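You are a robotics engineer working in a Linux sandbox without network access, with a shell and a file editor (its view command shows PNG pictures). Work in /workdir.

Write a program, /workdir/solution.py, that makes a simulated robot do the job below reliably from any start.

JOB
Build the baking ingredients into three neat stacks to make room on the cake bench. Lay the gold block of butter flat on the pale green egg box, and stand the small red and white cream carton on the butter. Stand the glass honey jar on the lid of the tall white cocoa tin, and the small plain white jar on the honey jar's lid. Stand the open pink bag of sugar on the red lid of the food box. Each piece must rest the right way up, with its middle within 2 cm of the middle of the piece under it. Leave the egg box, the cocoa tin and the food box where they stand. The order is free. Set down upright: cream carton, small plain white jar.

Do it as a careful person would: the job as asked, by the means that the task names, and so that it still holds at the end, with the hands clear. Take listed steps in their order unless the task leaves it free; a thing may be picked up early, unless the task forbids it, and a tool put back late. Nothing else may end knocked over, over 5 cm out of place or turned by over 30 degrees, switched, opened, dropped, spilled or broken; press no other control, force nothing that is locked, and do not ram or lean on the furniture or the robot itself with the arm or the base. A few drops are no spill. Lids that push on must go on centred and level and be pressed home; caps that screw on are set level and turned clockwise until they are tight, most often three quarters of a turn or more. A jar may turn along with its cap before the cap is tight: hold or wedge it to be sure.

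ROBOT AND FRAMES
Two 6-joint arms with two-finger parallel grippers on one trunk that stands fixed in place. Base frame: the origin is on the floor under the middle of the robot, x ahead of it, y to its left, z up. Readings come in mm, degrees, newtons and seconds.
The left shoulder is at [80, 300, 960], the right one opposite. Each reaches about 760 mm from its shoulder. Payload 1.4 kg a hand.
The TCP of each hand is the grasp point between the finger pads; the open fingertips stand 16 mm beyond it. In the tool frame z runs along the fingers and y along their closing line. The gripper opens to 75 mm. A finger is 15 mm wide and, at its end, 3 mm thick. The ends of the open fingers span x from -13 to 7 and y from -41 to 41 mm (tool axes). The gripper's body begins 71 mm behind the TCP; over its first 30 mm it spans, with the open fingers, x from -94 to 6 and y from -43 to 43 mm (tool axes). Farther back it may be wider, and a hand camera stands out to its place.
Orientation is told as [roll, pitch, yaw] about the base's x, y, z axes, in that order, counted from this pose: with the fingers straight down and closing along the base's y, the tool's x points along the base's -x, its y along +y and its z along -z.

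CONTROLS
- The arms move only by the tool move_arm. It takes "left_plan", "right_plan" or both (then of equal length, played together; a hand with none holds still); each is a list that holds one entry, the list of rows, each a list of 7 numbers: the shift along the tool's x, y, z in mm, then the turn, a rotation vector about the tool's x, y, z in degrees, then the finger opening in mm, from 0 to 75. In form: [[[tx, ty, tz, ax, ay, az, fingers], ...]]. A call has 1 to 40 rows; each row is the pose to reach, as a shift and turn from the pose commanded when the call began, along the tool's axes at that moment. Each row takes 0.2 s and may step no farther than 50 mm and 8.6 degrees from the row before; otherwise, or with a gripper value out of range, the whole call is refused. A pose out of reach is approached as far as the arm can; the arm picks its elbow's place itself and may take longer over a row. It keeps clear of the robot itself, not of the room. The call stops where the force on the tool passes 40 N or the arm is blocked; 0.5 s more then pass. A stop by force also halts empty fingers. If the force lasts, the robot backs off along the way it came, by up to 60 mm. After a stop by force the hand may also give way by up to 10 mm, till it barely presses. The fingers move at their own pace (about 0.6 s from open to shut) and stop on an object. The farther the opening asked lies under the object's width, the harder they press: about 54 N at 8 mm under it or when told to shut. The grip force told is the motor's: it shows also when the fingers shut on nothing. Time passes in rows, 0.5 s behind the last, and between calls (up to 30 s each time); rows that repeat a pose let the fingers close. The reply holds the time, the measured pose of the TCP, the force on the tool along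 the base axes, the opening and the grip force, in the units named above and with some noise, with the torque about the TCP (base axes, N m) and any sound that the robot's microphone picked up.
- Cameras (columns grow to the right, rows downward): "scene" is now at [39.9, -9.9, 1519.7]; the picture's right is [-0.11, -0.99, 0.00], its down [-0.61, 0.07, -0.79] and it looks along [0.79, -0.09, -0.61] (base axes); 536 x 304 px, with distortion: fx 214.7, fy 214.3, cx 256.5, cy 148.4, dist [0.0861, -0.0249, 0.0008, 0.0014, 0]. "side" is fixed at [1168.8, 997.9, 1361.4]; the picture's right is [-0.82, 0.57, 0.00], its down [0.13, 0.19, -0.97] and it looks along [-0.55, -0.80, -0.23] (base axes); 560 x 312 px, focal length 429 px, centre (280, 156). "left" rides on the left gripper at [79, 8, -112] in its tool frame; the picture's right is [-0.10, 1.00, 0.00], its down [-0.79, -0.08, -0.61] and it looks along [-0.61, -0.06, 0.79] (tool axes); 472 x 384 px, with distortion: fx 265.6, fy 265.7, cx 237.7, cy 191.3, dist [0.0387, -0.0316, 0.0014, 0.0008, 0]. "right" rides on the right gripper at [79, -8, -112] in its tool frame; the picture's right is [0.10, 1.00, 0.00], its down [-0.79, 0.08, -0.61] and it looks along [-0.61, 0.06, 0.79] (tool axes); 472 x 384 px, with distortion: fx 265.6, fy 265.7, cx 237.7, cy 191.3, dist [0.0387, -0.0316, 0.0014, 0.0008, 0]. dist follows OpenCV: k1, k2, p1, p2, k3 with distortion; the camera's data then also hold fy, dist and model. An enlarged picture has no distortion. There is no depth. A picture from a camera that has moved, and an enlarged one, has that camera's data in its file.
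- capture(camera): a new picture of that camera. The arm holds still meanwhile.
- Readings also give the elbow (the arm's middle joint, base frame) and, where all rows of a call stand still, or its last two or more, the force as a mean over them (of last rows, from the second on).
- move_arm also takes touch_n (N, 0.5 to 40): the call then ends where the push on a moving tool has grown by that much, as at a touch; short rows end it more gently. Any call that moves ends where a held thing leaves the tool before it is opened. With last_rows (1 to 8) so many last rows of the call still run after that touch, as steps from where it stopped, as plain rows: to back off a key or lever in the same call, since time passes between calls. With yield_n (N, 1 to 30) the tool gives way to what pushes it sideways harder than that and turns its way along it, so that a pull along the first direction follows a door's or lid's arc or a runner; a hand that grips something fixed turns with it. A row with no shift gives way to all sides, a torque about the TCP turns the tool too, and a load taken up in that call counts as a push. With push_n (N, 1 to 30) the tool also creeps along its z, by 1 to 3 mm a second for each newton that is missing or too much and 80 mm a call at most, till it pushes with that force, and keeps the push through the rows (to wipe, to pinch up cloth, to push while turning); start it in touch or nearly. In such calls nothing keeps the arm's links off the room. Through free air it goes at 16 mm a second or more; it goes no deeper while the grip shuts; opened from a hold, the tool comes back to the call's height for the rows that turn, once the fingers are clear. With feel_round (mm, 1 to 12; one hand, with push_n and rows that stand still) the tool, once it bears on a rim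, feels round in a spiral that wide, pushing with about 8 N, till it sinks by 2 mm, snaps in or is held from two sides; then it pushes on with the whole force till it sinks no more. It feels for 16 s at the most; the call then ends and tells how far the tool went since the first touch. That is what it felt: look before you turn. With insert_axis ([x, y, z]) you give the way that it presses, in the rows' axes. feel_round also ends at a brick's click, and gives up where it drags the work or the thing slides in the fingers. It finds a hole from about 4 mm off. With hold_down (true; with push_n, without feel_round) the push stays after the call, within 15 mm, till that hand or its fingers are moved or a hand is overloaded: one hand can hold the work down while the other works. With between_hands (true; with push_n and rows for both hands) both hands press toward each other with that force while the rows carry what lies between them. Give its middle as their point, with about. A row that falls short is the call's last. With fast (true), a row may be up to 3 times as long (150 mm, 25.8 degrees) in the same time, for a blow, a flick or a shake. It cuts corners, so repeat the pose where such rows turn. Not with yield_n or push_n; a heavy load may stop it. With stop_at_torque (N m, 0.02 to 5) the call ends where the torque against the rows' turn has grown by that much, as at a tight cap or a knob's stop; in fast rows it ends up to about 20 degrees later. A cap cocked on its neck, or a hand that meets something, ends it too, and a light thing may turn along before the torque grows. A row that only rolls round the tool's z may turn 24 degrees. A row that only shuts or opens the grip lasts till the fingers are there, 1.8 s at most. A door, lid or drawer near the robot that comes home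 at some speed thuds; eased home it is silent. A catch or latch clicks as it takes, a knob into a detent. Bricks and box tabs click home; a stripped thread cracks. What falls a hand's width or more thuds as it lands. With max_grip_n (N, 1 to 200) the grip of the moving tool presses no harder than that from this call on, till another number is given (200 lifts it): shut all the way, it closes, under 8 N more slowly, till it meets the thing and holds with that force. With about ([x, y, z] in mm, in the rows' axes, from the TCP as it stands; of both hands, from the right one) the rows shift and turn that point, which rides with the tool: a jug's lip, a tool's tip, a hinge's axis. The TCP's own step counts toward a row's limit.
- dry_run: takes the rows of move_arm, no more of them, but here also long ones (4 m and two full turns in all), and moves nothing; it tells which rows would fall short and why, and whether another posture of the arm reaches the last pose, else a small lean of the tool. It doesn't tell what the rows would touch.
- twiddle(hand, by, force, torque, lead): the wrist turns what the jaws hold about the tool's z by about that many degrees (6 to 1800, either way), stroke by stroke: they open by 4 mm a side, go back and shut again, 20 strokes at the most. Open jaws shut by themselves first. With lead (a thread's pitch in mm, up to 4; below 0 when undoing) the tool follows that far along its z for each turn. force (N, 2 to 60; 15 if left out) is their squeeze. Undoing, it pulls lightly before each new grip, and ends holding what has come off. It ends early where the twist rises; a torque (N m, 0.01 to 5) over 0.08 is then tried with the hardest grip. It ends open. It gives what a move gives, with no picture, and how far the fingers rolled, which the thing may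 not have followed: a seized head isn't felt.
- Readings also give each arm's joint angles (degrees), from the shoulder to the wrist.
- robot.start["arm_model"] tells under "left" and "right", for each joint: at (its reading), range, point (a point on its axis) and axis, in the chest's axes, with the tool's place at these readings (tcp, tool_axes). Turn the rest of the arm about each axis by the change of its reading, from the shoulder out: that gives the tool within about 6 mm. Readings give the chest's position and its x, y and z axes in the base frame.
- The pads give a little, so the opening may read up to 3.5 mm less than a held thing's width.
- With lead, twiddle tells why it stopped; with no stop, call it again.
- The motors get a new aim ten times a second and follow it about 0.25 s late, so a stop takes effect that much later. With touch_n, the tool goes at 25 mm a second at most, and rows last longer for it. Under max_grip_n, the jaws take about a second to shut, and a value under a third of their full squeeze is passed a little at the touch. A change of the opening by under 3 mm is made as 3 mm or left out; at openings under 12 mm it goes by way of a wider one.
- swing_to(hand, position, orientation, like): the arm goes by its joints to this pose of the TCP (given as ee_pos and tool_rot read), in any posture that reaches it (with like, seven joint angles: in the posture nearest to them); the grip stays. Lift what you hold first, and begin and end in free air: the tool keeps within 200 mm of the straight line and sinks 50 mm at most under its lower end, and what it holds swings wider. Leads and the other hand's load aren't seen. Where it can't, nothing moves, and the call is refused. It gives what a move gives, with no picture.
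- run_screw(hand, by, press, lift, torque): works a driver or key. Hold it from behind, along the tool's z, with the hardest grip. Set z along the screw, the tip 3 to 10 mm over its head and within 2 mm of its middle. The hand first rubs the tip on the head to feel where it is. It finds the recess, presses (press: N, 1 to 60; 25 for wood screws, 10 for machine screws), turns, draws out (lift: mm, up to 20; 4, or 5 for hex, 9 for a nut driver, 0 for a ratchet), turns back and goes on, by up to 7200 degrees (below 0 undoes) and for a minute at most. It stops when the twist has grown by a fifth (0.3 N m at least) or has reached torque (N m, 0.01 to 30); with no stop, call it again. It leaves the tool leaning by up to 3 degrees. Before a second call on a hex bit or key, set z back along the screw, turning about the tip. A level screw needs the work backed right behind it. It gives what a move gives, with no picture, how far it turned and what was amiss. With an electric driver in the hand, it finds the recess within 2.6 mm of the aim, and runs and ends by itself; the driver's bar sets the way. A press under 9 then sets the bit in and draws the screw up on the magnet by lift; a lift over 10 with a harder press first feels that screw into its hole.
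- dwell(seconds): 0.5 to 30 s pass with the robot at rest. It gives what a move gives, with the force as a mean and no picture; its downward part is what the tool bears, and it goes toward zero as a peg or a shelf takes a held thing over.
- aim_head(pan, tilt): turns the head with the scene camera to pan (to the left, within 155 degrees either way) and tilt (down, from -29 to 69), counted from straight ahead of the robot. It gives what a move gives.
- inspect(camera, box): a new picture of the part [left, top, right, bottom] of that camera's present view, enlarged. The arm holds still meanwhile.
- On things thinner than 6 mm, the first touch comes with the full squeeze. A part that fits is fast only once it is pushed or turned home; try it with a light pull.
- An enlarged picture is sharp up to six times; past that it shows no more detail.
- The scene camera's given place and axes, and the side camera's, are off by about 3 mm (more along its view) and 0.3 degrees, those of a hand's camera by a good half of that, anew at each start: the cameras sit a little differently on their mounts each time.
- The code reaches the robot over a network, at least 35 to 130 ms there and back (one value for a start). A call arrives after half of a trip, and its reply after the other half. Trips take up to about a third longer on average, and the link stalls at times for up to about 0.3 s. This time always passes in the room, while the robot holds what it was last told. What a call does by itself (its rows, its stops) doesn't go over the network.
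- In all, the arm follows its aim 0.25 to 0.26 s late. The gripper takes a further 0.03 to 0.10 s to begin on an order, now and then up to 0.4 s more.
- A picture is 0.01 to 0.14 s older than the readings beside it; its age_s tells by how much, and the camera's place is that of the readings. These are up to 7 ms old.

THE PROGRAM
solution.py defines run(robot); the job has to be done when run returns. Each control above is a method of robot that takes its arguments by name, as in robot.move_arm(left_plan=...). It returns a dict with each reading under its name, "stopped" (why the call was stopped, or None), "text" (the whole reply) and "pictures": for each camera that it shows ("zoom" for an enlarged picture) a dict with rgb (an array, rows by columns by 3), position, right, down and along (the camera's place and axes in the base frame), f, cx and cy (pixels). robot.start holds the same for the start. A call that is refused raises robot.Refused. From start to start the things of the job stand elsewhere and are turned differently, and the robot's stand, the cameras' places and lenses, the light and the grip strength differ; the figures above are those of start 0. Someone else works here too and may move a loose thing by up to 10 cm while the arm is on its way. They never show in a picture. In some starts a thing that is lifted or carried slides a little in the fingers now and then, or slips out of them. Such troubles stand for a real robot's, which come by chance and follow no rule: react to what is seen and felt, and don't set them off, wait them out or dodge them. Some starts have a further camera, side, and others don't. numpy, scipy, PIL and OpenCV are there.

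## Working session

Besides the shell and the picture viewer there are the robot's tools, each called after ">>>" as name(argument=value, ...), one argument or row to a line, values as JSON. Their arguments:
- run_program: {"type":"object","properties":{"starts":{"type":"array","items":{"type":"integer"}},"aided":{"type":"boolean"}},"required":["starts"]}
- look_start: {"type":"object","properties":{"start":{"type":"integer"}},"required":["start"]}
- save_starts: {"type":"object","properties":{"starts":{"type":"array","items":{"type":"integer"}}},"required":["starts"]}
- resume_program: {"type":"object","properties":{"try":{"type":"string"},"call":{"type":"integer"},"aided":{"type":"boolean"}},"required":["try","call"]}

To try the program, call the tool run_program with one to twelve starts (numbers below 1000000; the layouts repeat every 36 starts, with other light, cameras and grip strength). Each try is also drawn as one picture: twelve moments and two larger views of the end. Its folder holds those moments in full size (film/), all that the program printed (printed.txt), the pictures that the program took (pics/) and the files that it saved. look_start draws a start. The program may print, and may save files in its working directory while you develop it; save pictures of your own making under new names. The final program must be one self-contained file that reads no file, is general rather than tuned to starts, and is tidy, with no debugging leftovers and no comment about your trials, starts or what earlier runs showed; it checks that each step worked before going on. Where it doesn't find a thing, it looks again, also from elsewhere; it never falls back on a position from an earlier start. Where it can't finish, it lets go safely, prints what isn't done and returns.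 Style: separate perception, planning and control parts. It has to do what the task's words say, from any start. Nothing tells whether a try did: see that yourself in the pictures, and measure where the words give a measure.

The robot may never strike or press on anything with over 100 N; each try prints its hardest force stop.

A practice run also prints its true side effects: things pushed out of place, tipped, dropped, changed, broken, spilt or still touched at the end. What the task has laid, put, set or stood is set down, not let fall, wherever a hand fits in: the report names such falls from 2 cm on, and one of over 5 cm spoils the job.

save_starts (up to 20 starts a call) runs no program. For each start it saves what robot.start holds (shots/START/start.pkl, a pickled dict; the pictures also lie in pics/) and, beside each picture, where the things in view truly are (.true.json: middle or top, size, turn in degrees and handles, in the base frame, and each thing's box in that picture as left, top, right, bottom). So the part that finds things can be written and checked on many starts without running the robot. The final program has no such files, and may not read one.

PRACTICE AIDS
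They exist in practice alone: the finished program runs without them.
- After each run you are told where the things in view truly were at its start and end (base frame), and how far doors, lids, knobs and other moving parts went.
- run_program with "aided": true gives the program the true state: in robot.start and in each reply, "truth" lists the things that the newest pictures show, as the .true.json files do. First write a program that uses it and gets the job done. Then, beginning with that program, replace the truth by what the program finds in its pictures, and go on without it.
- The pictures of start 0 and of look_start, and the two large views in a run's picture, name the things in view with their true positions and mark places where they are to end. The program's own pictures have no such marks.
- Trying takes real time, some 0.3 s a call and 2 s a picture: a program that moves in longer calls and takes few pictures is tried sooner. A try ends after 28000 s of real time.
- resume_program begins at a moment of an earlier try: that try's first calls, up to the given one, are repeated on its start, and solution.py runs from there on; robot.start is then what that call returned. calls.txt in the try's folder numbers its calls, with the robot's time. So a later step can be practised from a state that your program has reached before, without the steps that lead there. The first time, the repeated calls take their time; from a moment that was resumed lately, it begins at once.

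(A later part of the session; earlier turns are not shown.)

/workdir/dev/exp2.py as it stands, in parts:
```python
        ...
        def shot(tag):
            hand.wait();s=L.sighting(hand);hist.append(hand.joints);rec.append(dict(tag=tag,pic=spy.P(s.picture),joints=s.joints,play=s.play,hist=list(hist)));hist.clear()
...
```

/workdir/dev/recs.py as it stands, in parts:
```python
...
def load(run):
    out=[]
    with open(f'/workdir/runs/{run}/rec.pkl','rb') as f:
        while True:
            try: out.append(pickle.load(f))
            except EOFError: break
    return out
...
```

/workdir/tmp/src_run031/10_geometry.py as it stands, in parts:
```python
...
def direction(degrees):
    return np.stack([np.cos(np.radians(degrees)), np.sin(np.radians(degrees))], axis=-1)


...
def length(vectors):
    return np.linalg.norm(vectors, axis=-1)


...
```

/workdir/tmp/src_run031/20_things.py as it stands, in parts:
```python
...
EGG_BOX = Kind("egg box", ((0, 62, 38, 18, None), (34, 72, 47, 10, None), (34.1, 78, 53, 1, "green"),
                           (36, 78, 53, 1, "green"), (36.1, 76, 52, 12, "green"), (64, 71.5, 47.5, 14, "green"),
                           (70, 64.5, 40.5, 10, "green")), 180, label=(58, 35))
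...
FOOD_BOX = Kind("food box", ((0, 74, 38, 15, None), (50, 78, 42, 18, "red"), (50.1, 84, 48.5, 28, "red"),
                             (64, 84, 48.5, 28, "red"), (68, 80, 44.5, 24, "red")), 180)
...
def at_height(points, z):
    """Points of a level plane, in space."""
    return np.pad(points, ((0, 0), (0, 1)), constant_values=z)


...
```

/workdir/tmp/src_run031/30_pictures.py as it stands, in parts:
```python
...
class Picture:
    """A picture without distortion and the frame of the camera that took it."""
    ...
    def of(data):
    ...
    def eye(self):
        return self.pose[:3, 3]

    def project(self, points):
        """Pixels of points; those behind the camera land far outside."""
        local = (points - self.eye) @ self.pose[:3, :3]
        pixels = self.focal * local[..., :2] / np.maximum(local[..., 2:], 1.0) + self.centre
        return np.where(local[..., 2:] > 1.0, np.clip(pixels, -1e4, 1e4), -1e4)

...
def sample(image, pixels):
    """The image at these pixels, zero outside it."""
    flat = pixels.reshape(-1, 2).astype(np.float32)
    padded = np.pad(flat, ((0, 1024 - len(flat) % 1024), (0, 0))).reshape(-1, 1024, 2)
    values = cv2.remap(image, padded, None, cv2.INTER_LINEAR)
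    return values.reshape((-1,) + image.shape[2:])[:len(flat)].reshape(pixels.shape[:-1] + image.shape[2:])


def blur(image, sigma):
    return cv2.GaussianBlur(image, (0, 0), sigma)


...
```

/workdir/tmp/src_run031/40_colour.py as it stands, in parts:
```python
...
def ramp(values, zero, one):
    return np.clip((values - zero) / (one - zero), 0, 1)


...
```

View /workdir/tmp/m.png

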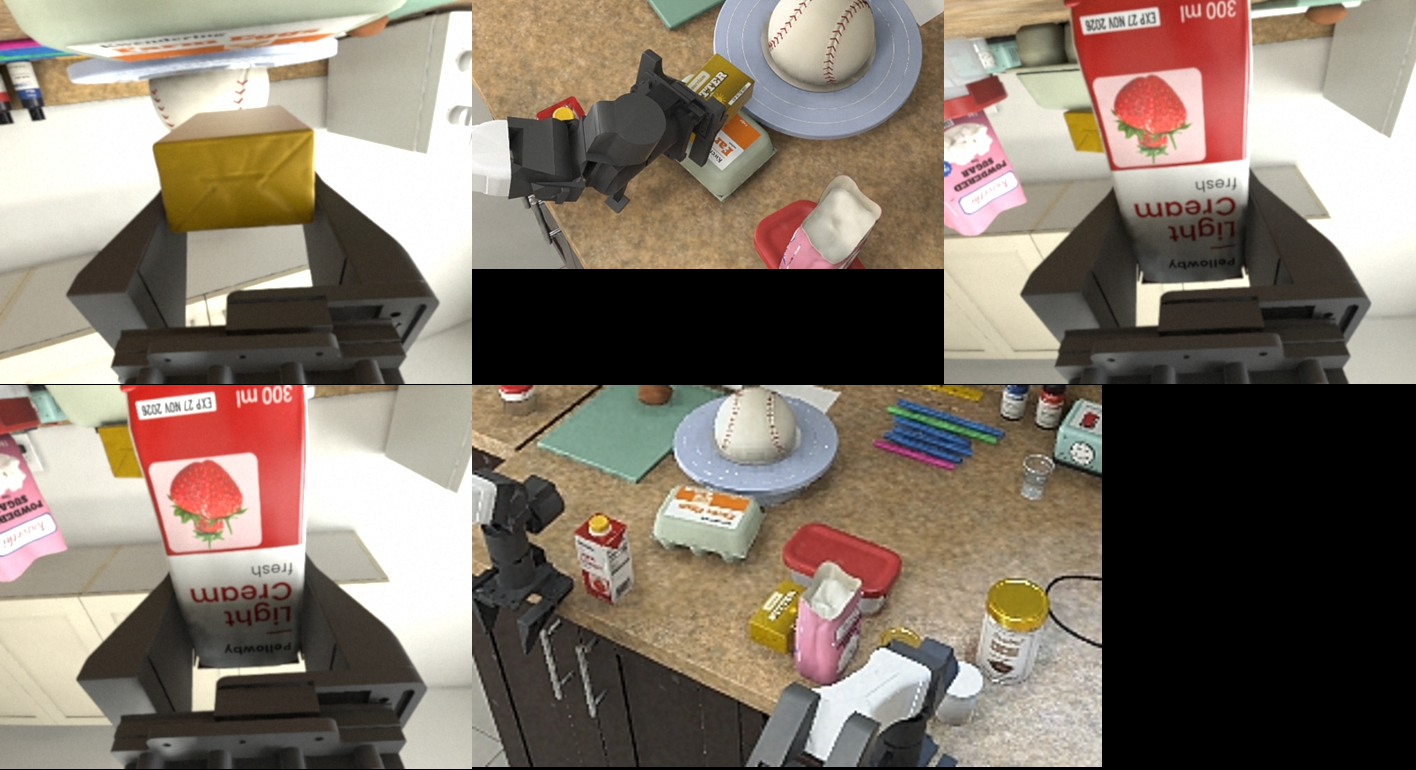

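```bash
cd /workdir/dev; export OMP_NUM_THREADS=1; cat > t36.py <<'EOF'
from recs import *
import json
from PIL import Image
def pic(f):
    d=json.load(open(f+'.json'));d['rgb']=np.array(Image.open(f+'.png').convert('RGB'));return Picture.of(d)
def mask(p):
    r,g,b=cv2.split(np.log(blur(p.rgb.astype(np.float32),0.7)+12));return blur(ramp(b-r,0.03,0.12),0.8)
base='/workdir/runs/031_start632/pics/'
P=[pic(base+n) for n in ('000_scene','000_side','142_zoom')]+[pic(base+f'{i:03d}_zoom') for i in range(7,16)]
Ms=[mask(p) for p in P];a=direction(np.arange(0,360,5.))
def score(v):
    x,y,z,r=v;s=0
    for p,m in zip(P,Ms):
        far=((np.array([x,y])-p.eye[:2])@a.T>-100)
        f=lambda q:sample(m,p.project(at_height(np.array([x,y])+q*a[far],z)))
        s+=(f(r-3)-f(r+3)).sum()
    return s
from scipy.optimize import differential_evolution as de
r=de(lambda v:-score(v),[(800,950),(100,300),(930,1020),(110,170)],seed=0,maxiter=60,popsize=12,tol=1e-4);print(r.x,r.fun)
c=r.x[:2]-[710,-90]
for n in range(24):
    st,T=shot(n);print(n,round(length(T[EGG_BOX].xy-T[FOOD_BOX].xy-c)-r.x[3]),end=' | ')
EOF
timeout 300 python3 t36.py
```

```text
[883.7 163.7 980.1 136.8] -116.137451171875
0 198 | 1 114 | 2 67 | 3 113 | 4 56 | 5 64 | 6 78 | 7 63 | 8 84 | 9 70 | 10 68 | 11 118 | 12 65 | 13 85 | 14 94 | 15 106 | 16 74 | 17 78 | 18 189 | 19 79 | 20 50 | 21 104 | 22 78 | 23 107 | 
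```

>>> run_program(
  starts=[24,25,26,27,28,29,30,31,32,33,34,35],
)

```text
start 24: the program ran to its end; ended at 352 s after 214 calls; force stops 0; side effects: none; picture: runs/032_start24/film.png
truly, at the start (base frame, mm): butter pack middle [526.0, 68.0, 930.0], turned 0.0 degrees; egg box middle [496.0, 291.0, 945.0], turned 6.0 degrees; light cream carton middle [491.0, 167.0, 976.0], turned -142.0 degrees; honey jar middle [477.0, -126.0, 958.0], turned 141.0 degrees; lid middle [639.0, -246.0, 1030.0], turned 91.0 degrees; small jar middle [530.0, -230.0, 943.0], turned -90.0 degrees; lid middle [477.0, -126.0, 1002.0], turned 141.0 degrees; bag of sugar middle [551.0, -19.0, 979.0], turned 0.0 degrees; lid middle [660.0, 10.0, 969.0], turned -90.0 degrees; jar lid middle [530.0, -230.0, 973.0], turned -90.0 degrees; lid middle [491.0, 167.0, 1041.0], turned -143.0 degrees; cocoa tin middle [639.0, -246.0, 973.0], turned 91.0 degrees; top tool unit drawer middle [662.0, -235.0, 780.0], slid to 0.0 (shut 0.0, open 475.0); right tin cupboard door middle [464.0, 216.0, 511.0], turned to 0.0 degrees (shut 0.0, open 108.0); second tool unit drawer middle [662.0, -235.0, 636.0], slid to 0.0 (shut 0.0, open 475.0)
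truly, at the end (base frame, mm): butter pack middle [498.0, 292.0, 1000.0], turned 0.0 degrees; egg box middle [496.0, 291.0, 945.0], turned 6.0 degrees; light cream carton middle [494.0, 292.0, 1086.0], turned -91.0 degrees; honey jar middle [638.0, -242.0, 1087.0], turned 123.0 degrees; lid middle [639.0, -246.0, 1030.0], turned 91.0 degrees; small jar middle [637.0, -241.0, 1172.0], turned -84.0 degrees; lid middle [638.0, -242.0, 1132.0], turned 123.0 degrees; bag of sugar middle [662.0, 13.0, 1047.0], turned -23.0 degrees; lid middle [660.0, 10.0, 969.0], turned -90.0 degrees
truly, parts that move: top tool unit drawer slides from 0 (shut) to 475 (open) mm: 0 at the start, 0 to 0 on the way, 0 at the end; right tin cupboard door turns from 0 (shut) to 108 (open) degrees: 0 at the start, 0 to 0 on the way, 0 at the end; second tool unit drawer slides from 0 (shut) to 475 (open) mm: 0 at the start, 0 to 0 on the way, 0 at the end; turntable plate turns from 0 (shut) to 360 (open) degrees: 0 at the start, 0 to 0 on the way, 0 at the end
The bag of sugar stands on the food box, 3 mm from its middle.
The butter stands on the egg box, 2 mm from its middle.
The cream carton stands on the butter, 3 mm from its middle.
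The honey jar stands on the cocoa tin, 4 mm from its middle.
The small jar stands on the honey jar, 2 mm from its middle.

start 25: the program ran to its end; ended at 398 s after 237 calls; force stops 0; side effects: none; picture: runs/032_start25/film.png
truly, at the start (base frame, mm): butter pack middle [483.0, 122.0, 930.0], turned 0.0 degrees; egg box middle [632.0, 144.0, 945.0], turned -96.0 degrees; light cream carton middle [459.0, 234.0, 976.0], turned -16.0 degrees; honey jar middle [500.0, -148.0, 958.0], turned -87.0 degrees; lid middle [628.0, -266.0, 1030.0], turned 132.0 degrees; small jar middle [530.0, -280.0, 943.0], turned -90.0 degrees; lid middle [500.0, -148.0, 1002.0], turned -87.0 degrees; bag of sugar middle [473.0, -43.0, 979.0], turned 0.0 degrees; lid middle [660.0, -40.0, 969.0], turned -90.0 degrees; lid middle [459.0, 234.0, 1041.0], turned -16.0 degrees; jar lid middle [530.0, -280.0, 973.0], turned -90.0 degrees; cocoa tin middle [628.0, -266.0, 973.0], turned 132.0 degrees; top tool unit drawer middle [662.0, -285.0, 780.0], slid to 0.0 (shut 0.0, open 475.0); right tin cupboard door middle [464.0, 166.0, 511.0], turned to 0.0 degrees (shut 0.0, open 108.0); second tool unit drawer middle [662.0, -285.0, 636.0], slid to 0.0 (shut 0.0, open 475.0); left tin cupboard door middle [464.0, 464.0, 511.0], turned to 0.0 degrees (shut 0.0, open 108.0)
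truly, at the end (base frame, mm): butter pack middle [630.0, 143.0, 1000.0], turned 12.0 degrees; egg box middle [632.0, 144.0, 945.0], turned -96.0 degrees; light cream carton middle [625.0, 142.0, 1086.0], turned -12.0 degrees; honey jar middle [632.0, -268.0, 1087.0], turned -99.0 degrees; lid middle [628.0, -266.0, 1030.0], turned 132.0 degrees; small jar middle [640.0, -272.0, 1172.0], turned -84.0 degrees; lid middle [632.0, -268.0, 1132.0], turned -99.0 degrees; bag of sugar middle [661.0, -40.0, 1047.0], turned 25.0 degrees; lid middle [660.0, -40.0, 969.0], turned -90.0 degrees
truly, parts that move: top tool unit drawer slides from 0 (shut) to 475 (open) mm: 0 at the start, 0 to 0 on the way, 0 at the end; right tin cupboard door turns from 0 (shut) to 108 (open) degrees: 0 at the start, 0 to 0 on the way, 0 at the end; second tool unit drawer slides from 0 (shut) to 475 (open) mm: 0 at the start, 0 to 0 on the way, 0 at the end; left tin cupboard door turns from 0 (shut) to 108 (open) degrees: 0 at the start, 0 to 0 on the way, 0 at the end; turntable plate turns from 0 (shut) to 360 (open) degrees: 0 at the start, 0 to 0 on the way, 0 at the end
Trying again: the honey jar slipped out of the fingers.
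The bag of sugar stands on the food box, 1 mm from its middle.
The butter stands on the egg box, 4 mm from its middle.
The cream carton stands on the butter, 3 mm from its middle.
The honey jar stands on the cocoa tin, 10 mm from its middle.
The small jar stands on the honey jar, 6 mm from its middle.

start 26: the program ran to its end; ended at 368 s after 227 calls; force stops 0; side effects: none; picture: runs/032_start26/film.png
truly, at the start (base frame, mm): butter pack middle [477.0, 56.0, 930.0], turned 0.0 degrees; egg box middle [611.0, 158.0, 945.0], turned 179.0 degrees; light cream carton middle [476.0, 191.0, 976.0], turned -25.0 degrees; honey jar middle [534.0, -227.0, 958.0], turned -69.0 degrees; lid middle [656.0, -258.0, 1030.0], turned -85.0 degrees; small jar middle [530.0, -330.0, 943.0], turned -90.0 degrees; lid middle [534.0, -227.0, 1002.0], turned -69.0 degrees; bag of sugar middle [535.0, -75.0, 979.0], turned 0.0 degrees; lid middle [660.0, -90.0, 969.0], turned -90.0 degrees; jar lid middle [530.0, -330.0, 973.0], turned -90.0 degrees; lid middle [476.0, 191.0, 1041.0], turned -26.0 degrees; cocoa tin middle [656.0, -258.0, 973.0], turned -85.0 degrees; top tool unit drawer middle [662.0, -335.0, 780.0], slid to 0.0 (shut 0.0, open 475.0); food box middle [660.0, -90.0, 940.0], turned -90.0 degrees; left tin cupboard door middle [464.0, 414.0, 511.0], turned to 0.0 degrees (shut 0.0, open 108.0); second tool unit drawer middle [662.0, -335.0, 636.0], slid to 0.0 (shut 0.0, open 475.0)
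truly, at the end (base frame, mm): butter pack middle [614.0, 156.0, 1000.0], turned -37.0 degrees; egg box middle [611.0, 158.0, 945.0], turned 178.0 degrees; light cream carton middle [615.0, 156.0, 1086.0], turned -13.0 degrees; honey jar middle [652.0, -262.0, 1087.0], turned -64.0 degrees; lid middle [656.0, -258.0, 1030.0], turned -85.0 degrees; small jar middle [651.0, -265.0, 1172.0], turned -78.0 degrees; lid middle [652.0, -262.0, 1132.0], turned -64.0 degrees; bag of sugar middle [654.0, -94.0, 1047.0], turned 17.0 degrees; lid middle [661.0, -90.0, 969.0], turned -90.0 degrees
truly, parts that move: top tool unit drawer slides from 0 (shut) to 475 (open) mm: 0 at the start, 0 to 0 on the way, 0 at the end; left tin cupboard door turns from 0 (shut) to 108 (open) degrees: 0 at the start, 0 to 0 on the way, 0 at the end; second tool unit drawer slides from 0 (shut) to 475 (open) mm: 0 at the start, 0 to 0 on the way, 0 at the end; turntable plate turns from 0 (shut) to 360 (open) degrees: 0 at the start, 0 to 0 on the way, 0 at the end
The bag of sugar stands on the food box, 8 mm from its middle.
The butter stands on the egg box, 3 mm from its middle.
The cream carton stands on the butter, 3 mm from its middle.
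The honey jar stands on the cocoa tin, 4 mm from its middle.
The small jar stands on the honey jar, 4 mm from its middle.

start 27: the program ran to its end; ended at 369 s after 235 calls; force stops 0; side effects: none; picture: runs/032_start27/film.png
truly, at the start (base frame, mm): butter pack middle [425.0, 80.0, 930.0], turned 0.0 degrees; egg box middle [597.0, 226.0, 945.0], turned 80.0 degrees; light cream carton middle [402.0, 196.0, 976.0], turned -167.0 degrees; honey jar middle [425.0, -100.0, 958.0], turned 90.0 degrees; lid middle [577.0, -313.0, 1030.0], turned -11.0 degrees; small jar middle [480.0, -280.0, 943.0], turned -90.0 degrees; lid middle [425.0, -100.0, 1002.0], turned 90.0 degrees; bag of sugar middle [502.0, -12.0, 979.0], turned 0.0 degrees; lid middle [610.0, -40.0, 969.0], turned -90.0 degrees; jar lid middle [480.0, -280.0, 973.0], turned -90.0 degrees; lid middle [402.0, 196.0, 1041.0], turned -168.0 degrees; cocoa tin middle [577.0, -313.0, 973.0], turned -11.0 degrees; top tool unit drawer middle [612.0, -285.0, 780.0], slid to 0.0 (shut 0.0, open 475.0); second tool unit drawer middle [612.0, -285.0, 636.0], slid to 0.0 (shut 0.0, open 475.0); food box middle [610.0, -40.0, 940.0], turned -90.0 degrees; right tin cupboard door middle [414.0, 166.0, 511.0], turned to 0.0 degrees (shut 0.0, open 108.0)
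truly, at the end (base frame, mm): butter pack middle [597.0, 227.0, 1000.0], turned -12.0 degrees; egg box middle [597.0, 226.0, 945.0], turned 80.0 degrees; light cream carton middle [596.0, 228.0, 1086.0], turned 174.0 degrees; honey jar middle [575.0, -311.0, 1087.0], turned 59.0 degrees; lid middle [577.0, -313.0, 1030.0], turned -11.0 degrees; small jar middle [577.0, -310.0, 1172.0], turned -90.0 degrees; lid middle [575.0, -311.0, 1132.0], turned 59.0 degrees; bag of sugar middle [612.0, -39.0, 1047.0], turned 24.0 degrees; lid middle [608.0, -41.0, 969.0], turned -90.0 degrees
truly, parts that move: top tool unit drawer slides from 0 (shut) to 475 (open) mm: 0 at the start, 0 to 0 on the way, 0 at the end; second tool unit drawer slides from 0 (shut) to 475 (open) mm: 0 at the start, 0 to 0 on the way, 0 at the end; right tin cupboard door turns from 0 (shut) to 108 (open) degrees: 0 at the start, 0 to 0 on the way, 0 at the end; turntable plate turns from 0 (shut) to 360 (open) degrees: 0 at the start, 0 to 0 on the way, -0 at the end
The bag of sugar stands on the food box, 2 mm from its middle.
The butter stands on the egg box, 2 mm from its middle.
The cream carton stands on the butter, 1 mm from its middle.
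The honey jar stands on the cocoa tin, 2 mm from its middle.
The small jar stands on the honey jar, 2 mm from its middle.

start 28: the program ran to its end; ended at 360 s after 231 calls; force stops 0; side effects: none; picture: runs/032_start28/film.png
truly, at the start (base frame, mm): butter pack middle [464.0, 86.0, 930.0], turned 0.0 degrees; egg box middle [621.0, 254.0, 945.0], turned 90.0 degrees; light cream carton middle [497.0, 254.0, 976.0], turned -57.0 degrees; honey jar middle [513.0, -165.0, 958.0], turned 165.0 degrees; lid middle [629.0, -264.0, 1030.0], turned 10.0 degrees; small jar middle [530.0, -280.0, 943.0], turned -90.0 degrees; lid middle [513.0, -165.0, 1002.0], turned 165.0 degrees; bag of sugar middle [548.0, -47.0, 979.0], turned 0.0 degrees; lid middle [660.0, -40.0, 969.0], turned -90.0 degrees; jar lid middle [530.0, -280.0, 973.0], turned -90.0 degrees; lid middle [497.0, 254.0, 1041.0], turned -57.0 degrees; cocoa tin middle [629.0, -264.0, 973.0], turned 10.0 degrees; top tool unit drawer middle [662.0, -285.0, 780.0], slid to 0.0 (shut 0.0, open 475.0); right tin cupboard door middle [464.0, 166.0, 511.0], turned to 0.0 degrees (shut 0.0, open 108.0); second tool unit drawer middle [662.0, -285.0, 636.0], slid to 0.0 (shut 0.0, open 475.0); food box middle [660.0, -40.0, 940.0], turned -90.0 degrees
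truly, at the end (base frame, mm): butter pack middle [622.0, 253.0, 1000.0], turned -24.0 degrees; egg box middle [621.0, 254.0, 945.0], turned 90.0 degrees; light cream carton middle [621.0, 253.0, 1086.0], turned -96.0 degrees; honey jar middle [631.0, -266.0, 1087.0], turned 148.0 degrees; lid middle [629.0, -264.0, 1030.0], turned 10.0 degrees; small jar middle [629.0, -264.0, 1172.0], turned -90.0 degrees; lid middle [631.0, -266.0, 1132.0], turned 148.0 degrees; bag of sugar middle [661.0, -40.0, 1047.0], turned 24.0 degrees; lid middle [659.0, -41.0, 969.0], turned -90.0 degrees
truly, parts that move: top tool unit drawer slides from 0 (shut) to 475 (open) mm: 0 at the start, 0 to 0 on the way, 0 at the end; right tin cupboard door turns from 0 (shut) to 108 (open) degrees: 0 at the start, 0 to 0 on the way, 0 at the end; second tool unit drawer slides from 0 (shut) to 475 (open) mm: 0 at the start, 0 to 0 on the way, 0 at the end; turntable plate turns from 0 (shut) to 360 (open) degrees: 0 at the start, 0 to 0 on the way, 0 at the end
The bag of sugar stands on the food box, 1 mm from its middle.
The butter stands on the egg box, 2 mm from its middle.
The cream carton stands on the butter, 2 mm from its middle.
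The honey jar stands on the cocoa tin, 3 mm from its middle.
The small jar stands on the honey jar, 3 mm from its middle.

start 29: the program ran to its end; ended at 357 s after 225 calls; force stops 0; side effects: none; picture: runs/032_start29/film.png
truly, at the start (base frame, mm): butter pack middle [437.0, 128.0, 930.0], turned 0.0 degrees; egg box middle [573.0, 246.0, 945.0], turned 17.0 degrees; light cream carton middle [411.0, 327.0, 976.0], turned 65.0 degrees; honey jar middle [418.0, -105.0, 958.0], turned -92.0 degrees; lid middle [587.0, -260.0, 1030.0], turned 59.0 degrees; small jar middle [480.0, -230.0, 943.0], turned -90.0 degrees; lid middle [418.0, -105.0, 1002.0], turned -92.0 degrees; bag of sugar middle [461.0, 16.0, 979.0], turned 0.0 degrees; lid middle [610.0, 10.0, 969.0], turned -90.0 degrees; jar lid middle [480.0, -230.0, 973.0], turned -90.0 degrees; lid middle [411.0, 327.0, 1041.0], turned 65.0 degrees; cocoa tin middle [587.0, -260.0, 973.0], turned 59.0 degrees; top tool unit drawer middle [612.0, -235.0, 780.0], slid to 0.0 (shut 0.0, open 475.0); second tool unit drawer middle [612.0, -235.0, 636.0], slid to 0.0 (shut 0.0, open 475.0); food box middle [610.0, 10.0, 940.0], turned -90.0 degrees
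truly, at the end (base frame, mm): butter pack middle [571.0, 244.0, 1000.0], turned 0.0 degrees; egg box middle [573.0, 246.0, 945.0], turned 17.0 degrees; light cream carton middle [572.0, 245.0, 1086.0], turned 82.0 degrees; honey jar middle [587.0, -256.0, 1087.0], turned -119.0 degrees; lid middle [587.0, -260.0, 1030.0], turned 59.0 degrees; small jar middle [587.0, -254.0, 1172.0], turned -90.0 degrees; lid middle [587.0, -256.0, 1132.0], turned -119.0 degrees; bag of sugar middle [611.0, 11.0, 1047.0], turned -23.0 degrees; lid middle [609.0, 10.0, 969.0], turned -90.0 degrees
truly, parts that move: top tool unit drawer slides from 0 (shut) to 475 (open) mm: 0 at the start, 0 to 0 on the way, 0 at the end; second tool unit drawer slides from 0 (shut) to 475 (open) mm: 0 at the start, 0 to 0 on the way, 0 at the end; turntable plate turns from 0 (shut) to 360 (open) degrees: 0 at the start, 0 to 0 on the way, 0 at the end
The bag of sugar stands on the food box, 1 mm from its middle.
The butter stands on the egg box, 1 mm from its middle.
The cream carton stands on the butter, 1 mm from its middle.
The honey jar stands on the cocoa tin, 4 mm from its middle.
The small jar stands on the honey jar, 2 mm from its middle.

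start 30: the program ran to its end; ended at 361 s after 224 calls; force stops 0; side effects: none; picture: runs/032_start30/film.png
truly, at the start (base frame, mm): butter pack middle [481.0, 67.0, 930.0], turned 0.0 degrees; egg box middle [603.0, 201.0, 945.0], turned 81.0 degrees; light cream carton middle [487.0, 153.0, 976.0], turned 89.0 degrees; honey jar middle [524.0, -133.0, 958.0], turned 8.0 degrees; lid middle [622.0, -216.0, 1030.0], turned -96.0 degrees; small jar middle [530.0, -280.0, 943.0], turned -90.0 degrees; lid middle [524.0, -133.0, 1002.0], turned 8.0 degrees; bag of sugar middle [495.0, -30.0, 979.0], turned 0.0 degrees; lid middle [660.0, -40.0, 969.0], turned -90.0 degrees; jar lid middle [530.0, -280.0, 973.0], turned -90.0 degrees; lid middle [487.0, 153.0, 1041.0], turned 89.0 degrees; cocoa tin middle [622.0, -216.0, 973.0], turned -96.0 degrees; top tool unit drawer middle [662.0, -285.0, 780.0], slid to 0.0 (shut 0.0, open 475.0); right tin cupboard door middle [464.0, 166.0, 511.0], turned to 0.0 degrees (shut 0.0, open 108.0); second tool unit drawer middle [662.0, -285.0, 636.0], slid to 0.0 (shut 0.0, open 475.0); food box middle [660.0, -40.0, 940.0], turned -90.0 degrees
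truly, at the end (base frame, mm): butter pack middle [601.0, 202.0, 1000.0], turned -42.0 degrees; egg box middle [603.0, 201.0, 945.0], turned 81.0 degrees; light cream carton middle [602.0, 203.0, 1086.0], turned 78.0 degrees; honey jar middle [625.0, -215.0, 1087.0], turned 3.0 degrees; lid middle [622.0, -216.0, 1030.0], turned -95.0 degrees; small jar middle [624.0, -216.0, 1172.0], turned -84.0 degrees; lid middle [625.0, -215.0, 1132.0], turned 3.0 degrees; bag of sugar middle [659.0, -37.0, 1047.0], turned -30.0 degrees; lid middle [660.0, -40.0, 969.0], turned -90.0 degrees
truly, parts that move: top tool unit drawer slides from 0 (shut) to 475 (open) mm: 0 at the start, 0 to 0 on the way, 0 at the end; right tin cupboard door turns from 0 (shut) to 108 (open) degrees: 0 at the start, 0 to 0 on the way, 0 at the end; second tool unit drawer slides from 0 (shut) to 475 (open) mm: 0 at the start, 0 to 0 on the way, 0 at the end; turntable plate turns from 0 (shut) to 360 (open) degrees: 0 at the start, 0 to 0 on the way, 0 at the end
The bag of sugar stands on the food box, 2 mm from its middle.
The butter stands on the egg box, 1 mm from its middle.
The cream carton stands on the butter, 1 mm from its middle.
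The honey jar stands on the cocoa tin, 3 mm from its middle.
The small jar stands on the honey jar, 2 mm from its middle.

start 31: the program ran to its end; ended at 352 s after 202 calls; force stops 0; side effects: none; picture: runs/032_start31/film.png
truly, at the start (base frame, mm): butter pack middle [539.0, 111.0, 930.0], turned 0.0 degrees; egg box middle [688.0, 202.0, 945.0], turned -83.0 degrees; light cream carton middle [533.0, 337.0, 976.0], turned 114.0 degrees; honey jar middle [577.0, -128.0, 958.0], turned -125.0 degrees; lid middle [689.0, -142.0, 1030.0], turned -69.0 degrees; small jar middle [580.0, -230.0, 943.0], turned -90.0 degrees; lid middle [577.0, -128.0, 1002.0], turned -125.0 degrees; bag of sugar middle [521.0, 30.0, 979.0], turned 0.0 degrees; lid middle [710.0, 10.0, 969.0], turned -90.0 degrees; jar lid middle [580.0, -230.0, 973.0], turned -90.0 degrees; lid middle [533.0, 337.0, 1041.0], turned 114.0 degrees; top tool unit drawer middle [712.0, -235.0, 780.0], slid to 0.0 (shut 0.0, open 475.0); cocoa tin middle [689.0, -142.0, 973.0], turned -69.0 degrees; second tool unit drawer middle [712.0, -235.0, 636.0], slid to 0.0 (shut 0.0, open 475.0); right tin cupboard door middle [514.0, 216.0, 511.0], turned to 0.0 degrees (shut 0.0, open 108.0); food box middle [710.0, 10.0, 940.0], turned -90.0 degrees
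truly, at the end (base frame, mm): butter pack middle [686.0, 204.0, 1000.0], turned -5.0 degrees; egg box middle [688.0, 202.0, 945.0], turned -83.0 degrees; light cream carton middle [685.0, 204.0, 1086.0], turned 84.0 degrees; honey jar middle [691.0, -144.0, 1087.0], turned -121.0 degrees; lid middle [689.0, -142.0, 1030.0], turned -69.0 degrees; small jar middle [689.0, -147.0, 1172.0], turned -78.0 degrees; lid middle [691.0, -144.0, 1132.0], turned -121.0 degrees; bag of sugar middle [712.0, 4.0, 1047.0], turned 24.0 degrees; lid middle [709.0, 10.0, 969.0], turned -90.0 degrees
truly, parts that move: top tool unit drawer slides from 0 (shut) to 475 (open) mm: 0 at the start, 0 to 0 on the way, 0 at the end; second tool unit drawer slides from 0 (shut) to 475 (open) mm: 0 at the start, 0 to 0 on the way, 0 at the end; right tin cupboard door turns from 0 (shut) to 108 (open) degrees: 0 at the start, 0 to 0 on the way, 0 at the end; turntable plate turns from 0 (shut) to 360 (open) degrees: 0 at the start, 0 to 0 on the way, 0 at the end
The bag of sugar stands on the food box, 6 mm from its middle.
The butter stands on the egg box, 3 mm from its middle.
The cream carton stands on the butter, 3 mm from its middle.
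The honey jar stands on the cocoa tin, 3 mm from its middle.
The small jar stands on the honey jar, 4 mm from its middle.

start 32: the program ran to its end; ended at 347 s after 212 calls; force stops 0; side effects: none; picture: runs/032_start32/film.png
truly, at the start (base frame, mm): butter pack middle [439.0, 88.0, 930.0], turned 0.0 degrees; egg box middle [548.0, 238.0, 945.0], turned -94.0 degrees; light cream carton middle [410.0, 215.0, 976.0], turned -29.0 degrees; honey jar middle [451.0, -157.0, 958.0], turned -48.0 degrees; lid middle [618.0, -190.0, 1030.0], turned -62.0 degrees; small jar middle [480.0, -280.0, 943.0], turned -90.0 degrees; lid middle [451.0, -157.0, 1002.0], turned -48.0 degrees; bag of sugar middle [438.0, 4.0, 979.0], turned 0.0 degrees; lid middle [610.0, -40.0, 969.0], turned -90.0 degrees; jar lid middle [480.0, -280.0, 973.0], turned -90.0 degrees; lid middle [410.0, 215.0, 1041.0], turned -30.0 degrees; top tool unit drawer middle [612.0, -285.0, 780.0], slid to 0.0 (shut 0.0, open 475.0); cocoa tin middle [618.0, -190.0, 973.0], turned -62.0 degrees; second tool unit drawer middle [612.0, -285.0, 636.0], slid to 0.0 (shut 0.0, open 475.0); food box middle [610.0, -40.0, 940.0], turned -90.0 degrees; left tin cupboard door middle [414.0, 464.0, 511.0], turned to 0.0 degrees (shut 0.0, open 108.0)
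truly, at the end (base frame, mm): butter pack middle [547.0, 238.0, 1000.0], turned -17.0 degrees; egg box middle [548.0, 238.0, 945.0], turned -94.0 degrees; light cream carton middle [547.0, 236.0, 1086.0], turned -6.0 degrees; honey jar middle [620.0, -192.0, 1087.0], turned -54.0 degrees; lid middle [618.0, -190.0, 1030.0], turned -62.0 degrees; small jar middle [621.0, -190.0, 1172.0], turned -78.0 degrees; lid middle [620.0, -192.0, 1132.0], turned -54.0 degrees; bag of sugar middle [608.0, -38.0, 1047.0], turned -29.0 degrees; lid middle [610.0, -40.0, 969.0], turned -90.0 degrees
truly, parts that move: top tool unit drawer slides from 0 (shut) to 475 (open) mm: 0 at the start, 0 to 0 on the way, 0 at the end; second tool unit drawer slides from 0 (shut) to 475 (open) mm: 0 at the start, 0 to 0 on the way, 0 at the end; left tin cupboard door turns from 0 (shut) to 108 (open) degrees: 0 at the start, 0 to 0 on the way, 0 at the end; turntable plate turns from 0 (shut) to 360 (open) degrees: 0 at the start, 0 to 0 on the way, 0 at the end
The bag of sugar stands on the food box, 3 mm from its middle.
The butter stands on the egg box, 1 mm from its middle.
The cream carton stands on the butter, 3 mm from its middle.
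The honey jar stands on the cocoa tin, 5 mm from its middle.
The small jar stands on the honey jar, 1 mm from its middle.

start 33: the program ran to its end; ended at 380 s after 239 calls; force stops 0; side effects: none; picture: runs/032_start33/film.png
truly, at the start (base frame, mm): butter pack middle [551.0, 67.0, 930.0], turned 0.0 degrees; egg box middle [632.0, 229.0, 945.0], turned -112.0 degrees; light cream carton middle [467.0, 187.0, 976.0], turned -168.0 degrees; honey jar middle [471.0, -180.0, 958.0], turned -10.0 degrees; lid middle [642.0, -286.0, 1030.0], turned -171.0 degrees; small jar middle [530.0, -280.0, 943.0], turned -90.0 degrees; lid middle [471.0, -180.0, 1002.0], turned -10.0 degrees; bag of sugar middle [471.0, -57.0, 979.0], turned 0.0 degrees; lid middle [660.0, -40.0, 969.0], turned -90.0 degrees; jar lid middle [530.0, -280.0, 973.0], turned -90.0 degrees; lid middle [467.0, 187.0, 1041.0], turned -168.0 degrees; cocoa tin middle [642.0, -286.0, 973.0], turned -171.0 degrees; top tool unit drawer middle [662.0, -285.0, 780.0], slid to 0.0 (shut 0.0, open 475.0); right tin cupboard door middle [464.0, 166.0, 511.0], turned to 0.0 degrees (shut 0.0, open 108.0); second tool unit drawer middle [662.0, -285.0, 636.0], slid to 0.0 (shut 0.0, open 475.0); left tin cupboard door middle [464.0, 464.0, 511.0], turned to 0.0 degrees (shut 0.0, open 108.0)
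truly, at the end (base frame, mm): butter pack middle [630.0, 230.0, 1000.0], turned -6.0 degrees; egg box middle [632.0, 229.0, 945.0], turned -112.0 degrees; light cream carton middle [628.0, 229.0, 1086.0], turned 174.0 degrees; honey jar middle [643.0, -290.0, 1087.0], turned -23.0 degrees; lid middle [642.0, -286.0, 1030.0], turned -171.0 degrees; small jar middle [649.0, -289.0, 1172.0], turned -88.0 degrees; lid middle [643.0, -290.0, 1132.0], turned -23.0 degrees; bag of sugar middle [660.0, -42.0, 1047.0], turned 24.0 degrees; lid middle [660.0, -40.0, 969.0], turned -90.0 degrees
truly, parts that move: top tool unit drawer slides from 0 (shut) to 475 (open) mm: 0 at the start, 0 to 0 on the way, 0 at the end; right tin cupboard door turns from 0 (shut) to 108 (open) degrees: 0 at the start, 0 to 0 on the way, 0 at the end; second tool unit drawer slides from 0 (shut) to 475 (open) mm: 0 at the start, 0 to 0 on the way, 0 at the end; left tin cupboard door turns from 0 (shut) to 108 (open) degrees: 0 at the start, 0 to 0 on the way, 0 at the end; turntable plate turns from 0 (shut) to 360 (open) degrees: 0 at the start, 0 to 0 on the way, 0 at the end
Trying again: the butter has been moved.
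The bag of sugar stands on the food box, 2 mm from its middle.
The butter stands on the egg box, 2 mm from its middle.
The cream carton stands on the butter, 3 mm from its middle.
The honey jar stands on the cocoa tin, 3 mm from its middle.
The small jar stands on the honey jar, 6 mm from its middle.

start 34: the program ran to its end; ended at 354 s after 225 calls; force stops 0; side effects: honey jar tipped; picture: runs/032_start34/film.png
truly, at the start (base frame, mm): butter pack middle [423.0, 97.0, 930.0], turned 0.0 degrees; egg box middle [584.0, 159.0, 945.0], turned 87.0 degrees; light cream carton middle [451.0, 194.0, 976.0], turned -78.0 degrees; honey jar middle [449.0, -224.0, 958.0], turned 40.0 degrees; lid middle [567.0, -249.0, 1030.0], turned -177.0 degrees; small jar middle [480.0, -330.0, 943.0], turned -90.0 degrees; lid middle [449.0, -224.0, 1002.0], turned 40.0 degrees; bag of sugar middle [417.0, -101.0, 979.0], turned 0.0 degrees; lid middle [610.0, -90.0, 969.0], turned -90.0 degrees; jar lid middle [480.0, -330.0, 973.0], turned -90.0 degrees; lid middle [451.0, 194.0, 1041.0], turned -78.0 degrees; cocoa tin middle [567.0, -249.0, 973.0], turned -177.0 degrees; top tool unit drawer middle [612.0, -335.0, 780.0], slid to 0.0 (shut 0.0, open 475.0); food box middle [610.0, -90.0, 940.0], turned -90.0 degrees; second tool unit drawer middle [612.0, -335.0, 636.0], slid to 0.0 (shut 0.0, open 475.0); left tin cupboard door middle [414.0, 414.0, 511.0], turned to 0.0 degrees (shut 0.0, open 108.0)
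truly, at the end (base frame, mm): butter pack middle [582.0, 157.0, 1000.0], turned 55.0 degrees; egg box middle [584.0, 159.0, 945.0], turned 87.0 degrees; light cream carton middle [585.0, 156.0, 1086.0], turned -102.0 degrees; honey jar middle [447.0, -139.0, 945.0], turned 5.0 degrees; lid middle [567.0, -249.0, 1030.0], turned -177.0 degrees; small jar middle [480.0, -330.0, 943.0], turned -90.0 degrees; lid middle [443.0, -95.0, 945.0], turned 5.0 degrees; bag of sugar middle [609.0, -92.0, 1047.0], turned 18.0 degrees; lid middle [610.0, -90.0, 969.0], turned -90.0 degrees; jar lid middle [480.0, -330.0, 973.0], turned -90.0 degrees
truly, parts that move: top tool unit drawer slides from 0 (shut) to 475 (open) mm: 0 at the start, 0 to 0 on the way, 0 at the end; second tool unit drawer slides from 0 (shut) to 475 (open) mm: 0 at the start, 0 to 0 on the way, 0 at the end; left tin cupboard door turns from 0 (shut) to 108 (open) degrees: 0 at the start, 0 to 0 on the way, 0 at the end; turntable plate turns from 0 (shut) to 360 (open) degrees: 0 at the start, 0 to 0 on the way, 0 at the end; right tin cupboard door turns from 0 (shut) to 108 (open) degrees: 0 at the start, 0 to 0 on the way, 0 at the end
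Trying again: the honey jar slipped out of the fingers.
The bag of sugar stands on the food box, 2 mm from its middle.
The butter stands on the egg box, 3 mm from its middle.
The cream carton stands on the butter, 4 mm from its middle.
Not done: the honey jar does not stand on the middle of the cocoa tin.
Not done: the small jar does not stand on the middle of the honey jar.

start 35: the program ran to its end; ended at 413 s after 238 calls; force stops 0; side effects: none; picture: runs/032_start35/film.png
truly, at the start (base frame, mm): butter pack middle [525.0, 31.0, 930.0], turned 0.0 degrees; egg box middle [655.0, 184.0, 945.0], turned 107.0 degrees; light cream carton middle [504.0, 163.0, 976.0], turned -122.0 degrees; honey jar middle [540.0, -202.0, 958.0], turned -155.0 degrees; lid middle [713.0, -272.0, 1030.0], turned 110.0 degrees; small jar middle [580.0, -330.0, 943.0], turned -90.0 degrees; lid middle [540.0, -202.0, 1002.0], turned -155.0 degrees; bag of sugar middle [547.0, -80.0, 979.0], turned 0.0 degrees; lid middle [710.0, -90.0, 969.0], turned -90.0 degrees; jar lid middle [580.0, -330.0, 973.0], turned -90.0 degrees; lid middle [504.0, 163.0, 1041.0], turned -122.0 degrees; cocoa tin middle [713.0, -272.0, 973.0], turned 110.0 degrees; top tool unit drawer middle [712.0, -335.0, 780.0], slid to 0.0 (shut 0.0, open 475.0); food box middle [710.0, -90.0, 940.0], turned -90.0 degrees; second tool unit drawer middle [712.0, -335.0, 636.0], slid to 0.0 (shut 0.0, open 475.0); left tin cupboard door middle [514.0, 414.0, 511.0], turned to 0.0 degrees (shut 0.0, open 108.0)
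truly, at the end (base frame, mm): butter pack middle [658.0, 185.0, 1000.0], turned -48.0 degrees; egg box middle [655.0, 184.0, 945.0], turned 107.0 degrees; light cream carton middle [659.0, 185.0, 1086.0], turned -103.0 degrees; honey jar middle [713.0, -274.0, 1087.0], turned -161.0 degrees; lid middle [713.0, -272.0, 1030.0], turned 110.0 degrees; small jar middle [720.0, -277.0, 1172.0], turned -78.0 degrees; lid middle [713.0, -274.0, 1132.0], turned -161.0 degrees; bag of sugar middle [713.0, -92.0, 1047.0], turned 18.0 degrees; lid middle [710.0, -90.0, 969.0], turned -90.0 degrees
truly, parts that move: top tool unit drawer slides from 0 (shut) to 475 (open) mm: 0 at the start, 0 to 0 on the way, 0 at the end; second tool unit drawer slides from 0 (shut) to 475 (open) mm: 0 at the start, 0 to 0 on the way, 0 at the end; left tin cupboard door turns from 0 (shut) to 108 (open) degrees: 0 at the start, 0 to 0 on the way, 0 at the end; turntable plate turns from 0 (shut) to 360 (open) degrees: 0 at the start, 0 to 0 on the way, 0 at the end; right tin cupboard door turns from 0 (shut) to 108 (open) degrees: 0 at the start, 0 to 0 on the way, 0 at the end
The bag of sugar stands on the food box, 3 mm from its middle.
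The butter stands on the egg box, 4 mm from its middle.
The cream carton stands on the butter, 2 mm from its middle.
The honey jar stands on the cocoa tin, 7 mm from its middle.
The small jar stands on the honey jar, 9 mm from its middle.
```

View /workdir/runs/032_start34/film.png

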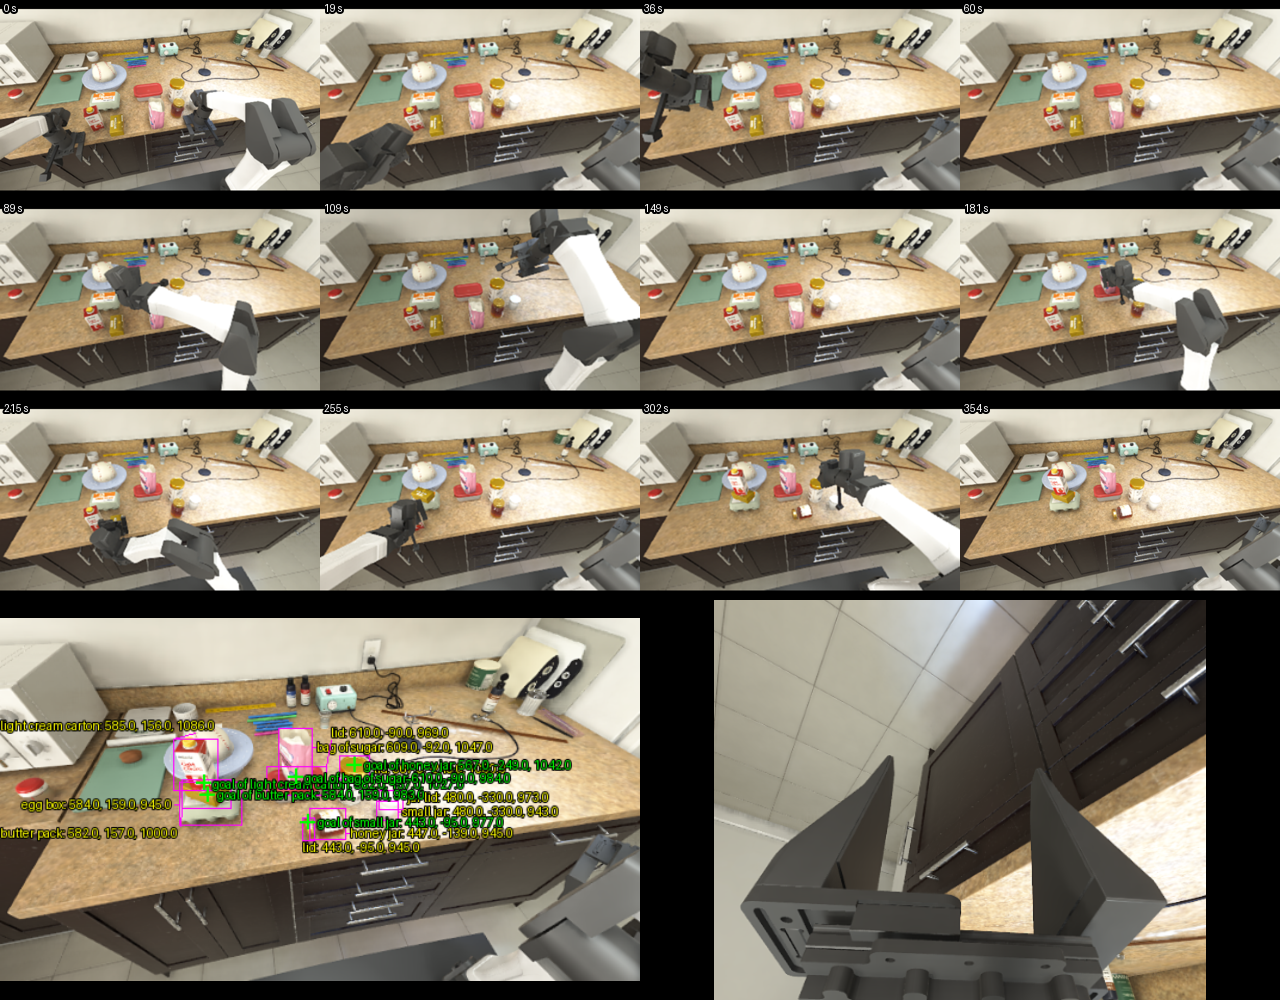

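```bash
cd /workdir; cmp dev/core.py solution.py && echo same; cp solution.py tmp/solution_run032.py; grep -v inspect runs/032_start34/calls.txt | sed -n '58,82p' | tr '\n' ';'; echo; ls runs/032_start34/pics | grep -v json | sed -n '28,70p' | tr '\n' ' '
```

```text
same
70 113.3 s dwell;71 113.4 s capture;72 119.3 s move_arm;79 162.2 s move_arm;80 163.1 s move_arm;85 163.6 s capture;86 165.8 s move_arm;87 166.8 s move_arm;88 167.7 s move_arm;89 170.3 s move_arm;90 171.2 s move_arm;91 172.8 s move_arm;92 172.8 s capture;93 180.6 s move_arm;94 181.6 s move_arm;95 183.7 s move_arm;96 187.0 s move_arm;97 192.6 s move_arm;98 193.4 s swing_to;105 203.5 s move_arm;106 204.5 s move_arm;107 205.6 s move_arm;112 206.1 s capture;113 208.5 s move_arm;114 209.4 s move_arm;
064_right.png 068_right.png 072_right.png 076_right.png 079_right.png 083_right.png 086_right.png 089_zoom.png 091_zoom.png 092_zoom.png 093_zoom.png 094_zoom.png 095_zoom.png 099_zoom.png 100_zoom.png 101_zoom.png 102_zoom.png 103_right.png 111_right.png 120_zoom.png 121_zoom.png 122_zoom.png 123_zoom.png 124_zoom.png 125_zoom.png 130_zoom.png 131_zoom.png 132_zoom.png 133_zoom.png 134_right.png 141_right.png 143_right.png 145_right.png 146_zoom.png 155_zoom.png 156_zoom.png 157_zoom.png 158_zoom.png 159_zoom.png 160_zoom.png 162_zoom.png 163_zoom.png 164_zoom.png 
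```

```bash
cd /workdir; wc -l solution.py; cmp solution.py tmp/solution_run032.py && echo "same as run 032"; python3 -m py_compile solution.py && echo compiles; grep -nE "open\(|pickle|np\.load|imread|truth|imwrite|\.save\(" solution.py; grep -nE "^(import|from) " solution.py; ls; ls tries 2>/dev/null | tail -25
```

```text
1863 solution.py
same as run 032
compiles
8:import contextlib
9:import itertools
10:from dataclasses import dataclass, field, replace
12:import cv2
13:import numpy as np
14:from scipy.optimize import least_squares
15:from scipy.spatial.transform import Rotation
__pycache__
dev
pics
runs
shots
solution.py
src
start0
tmp
```

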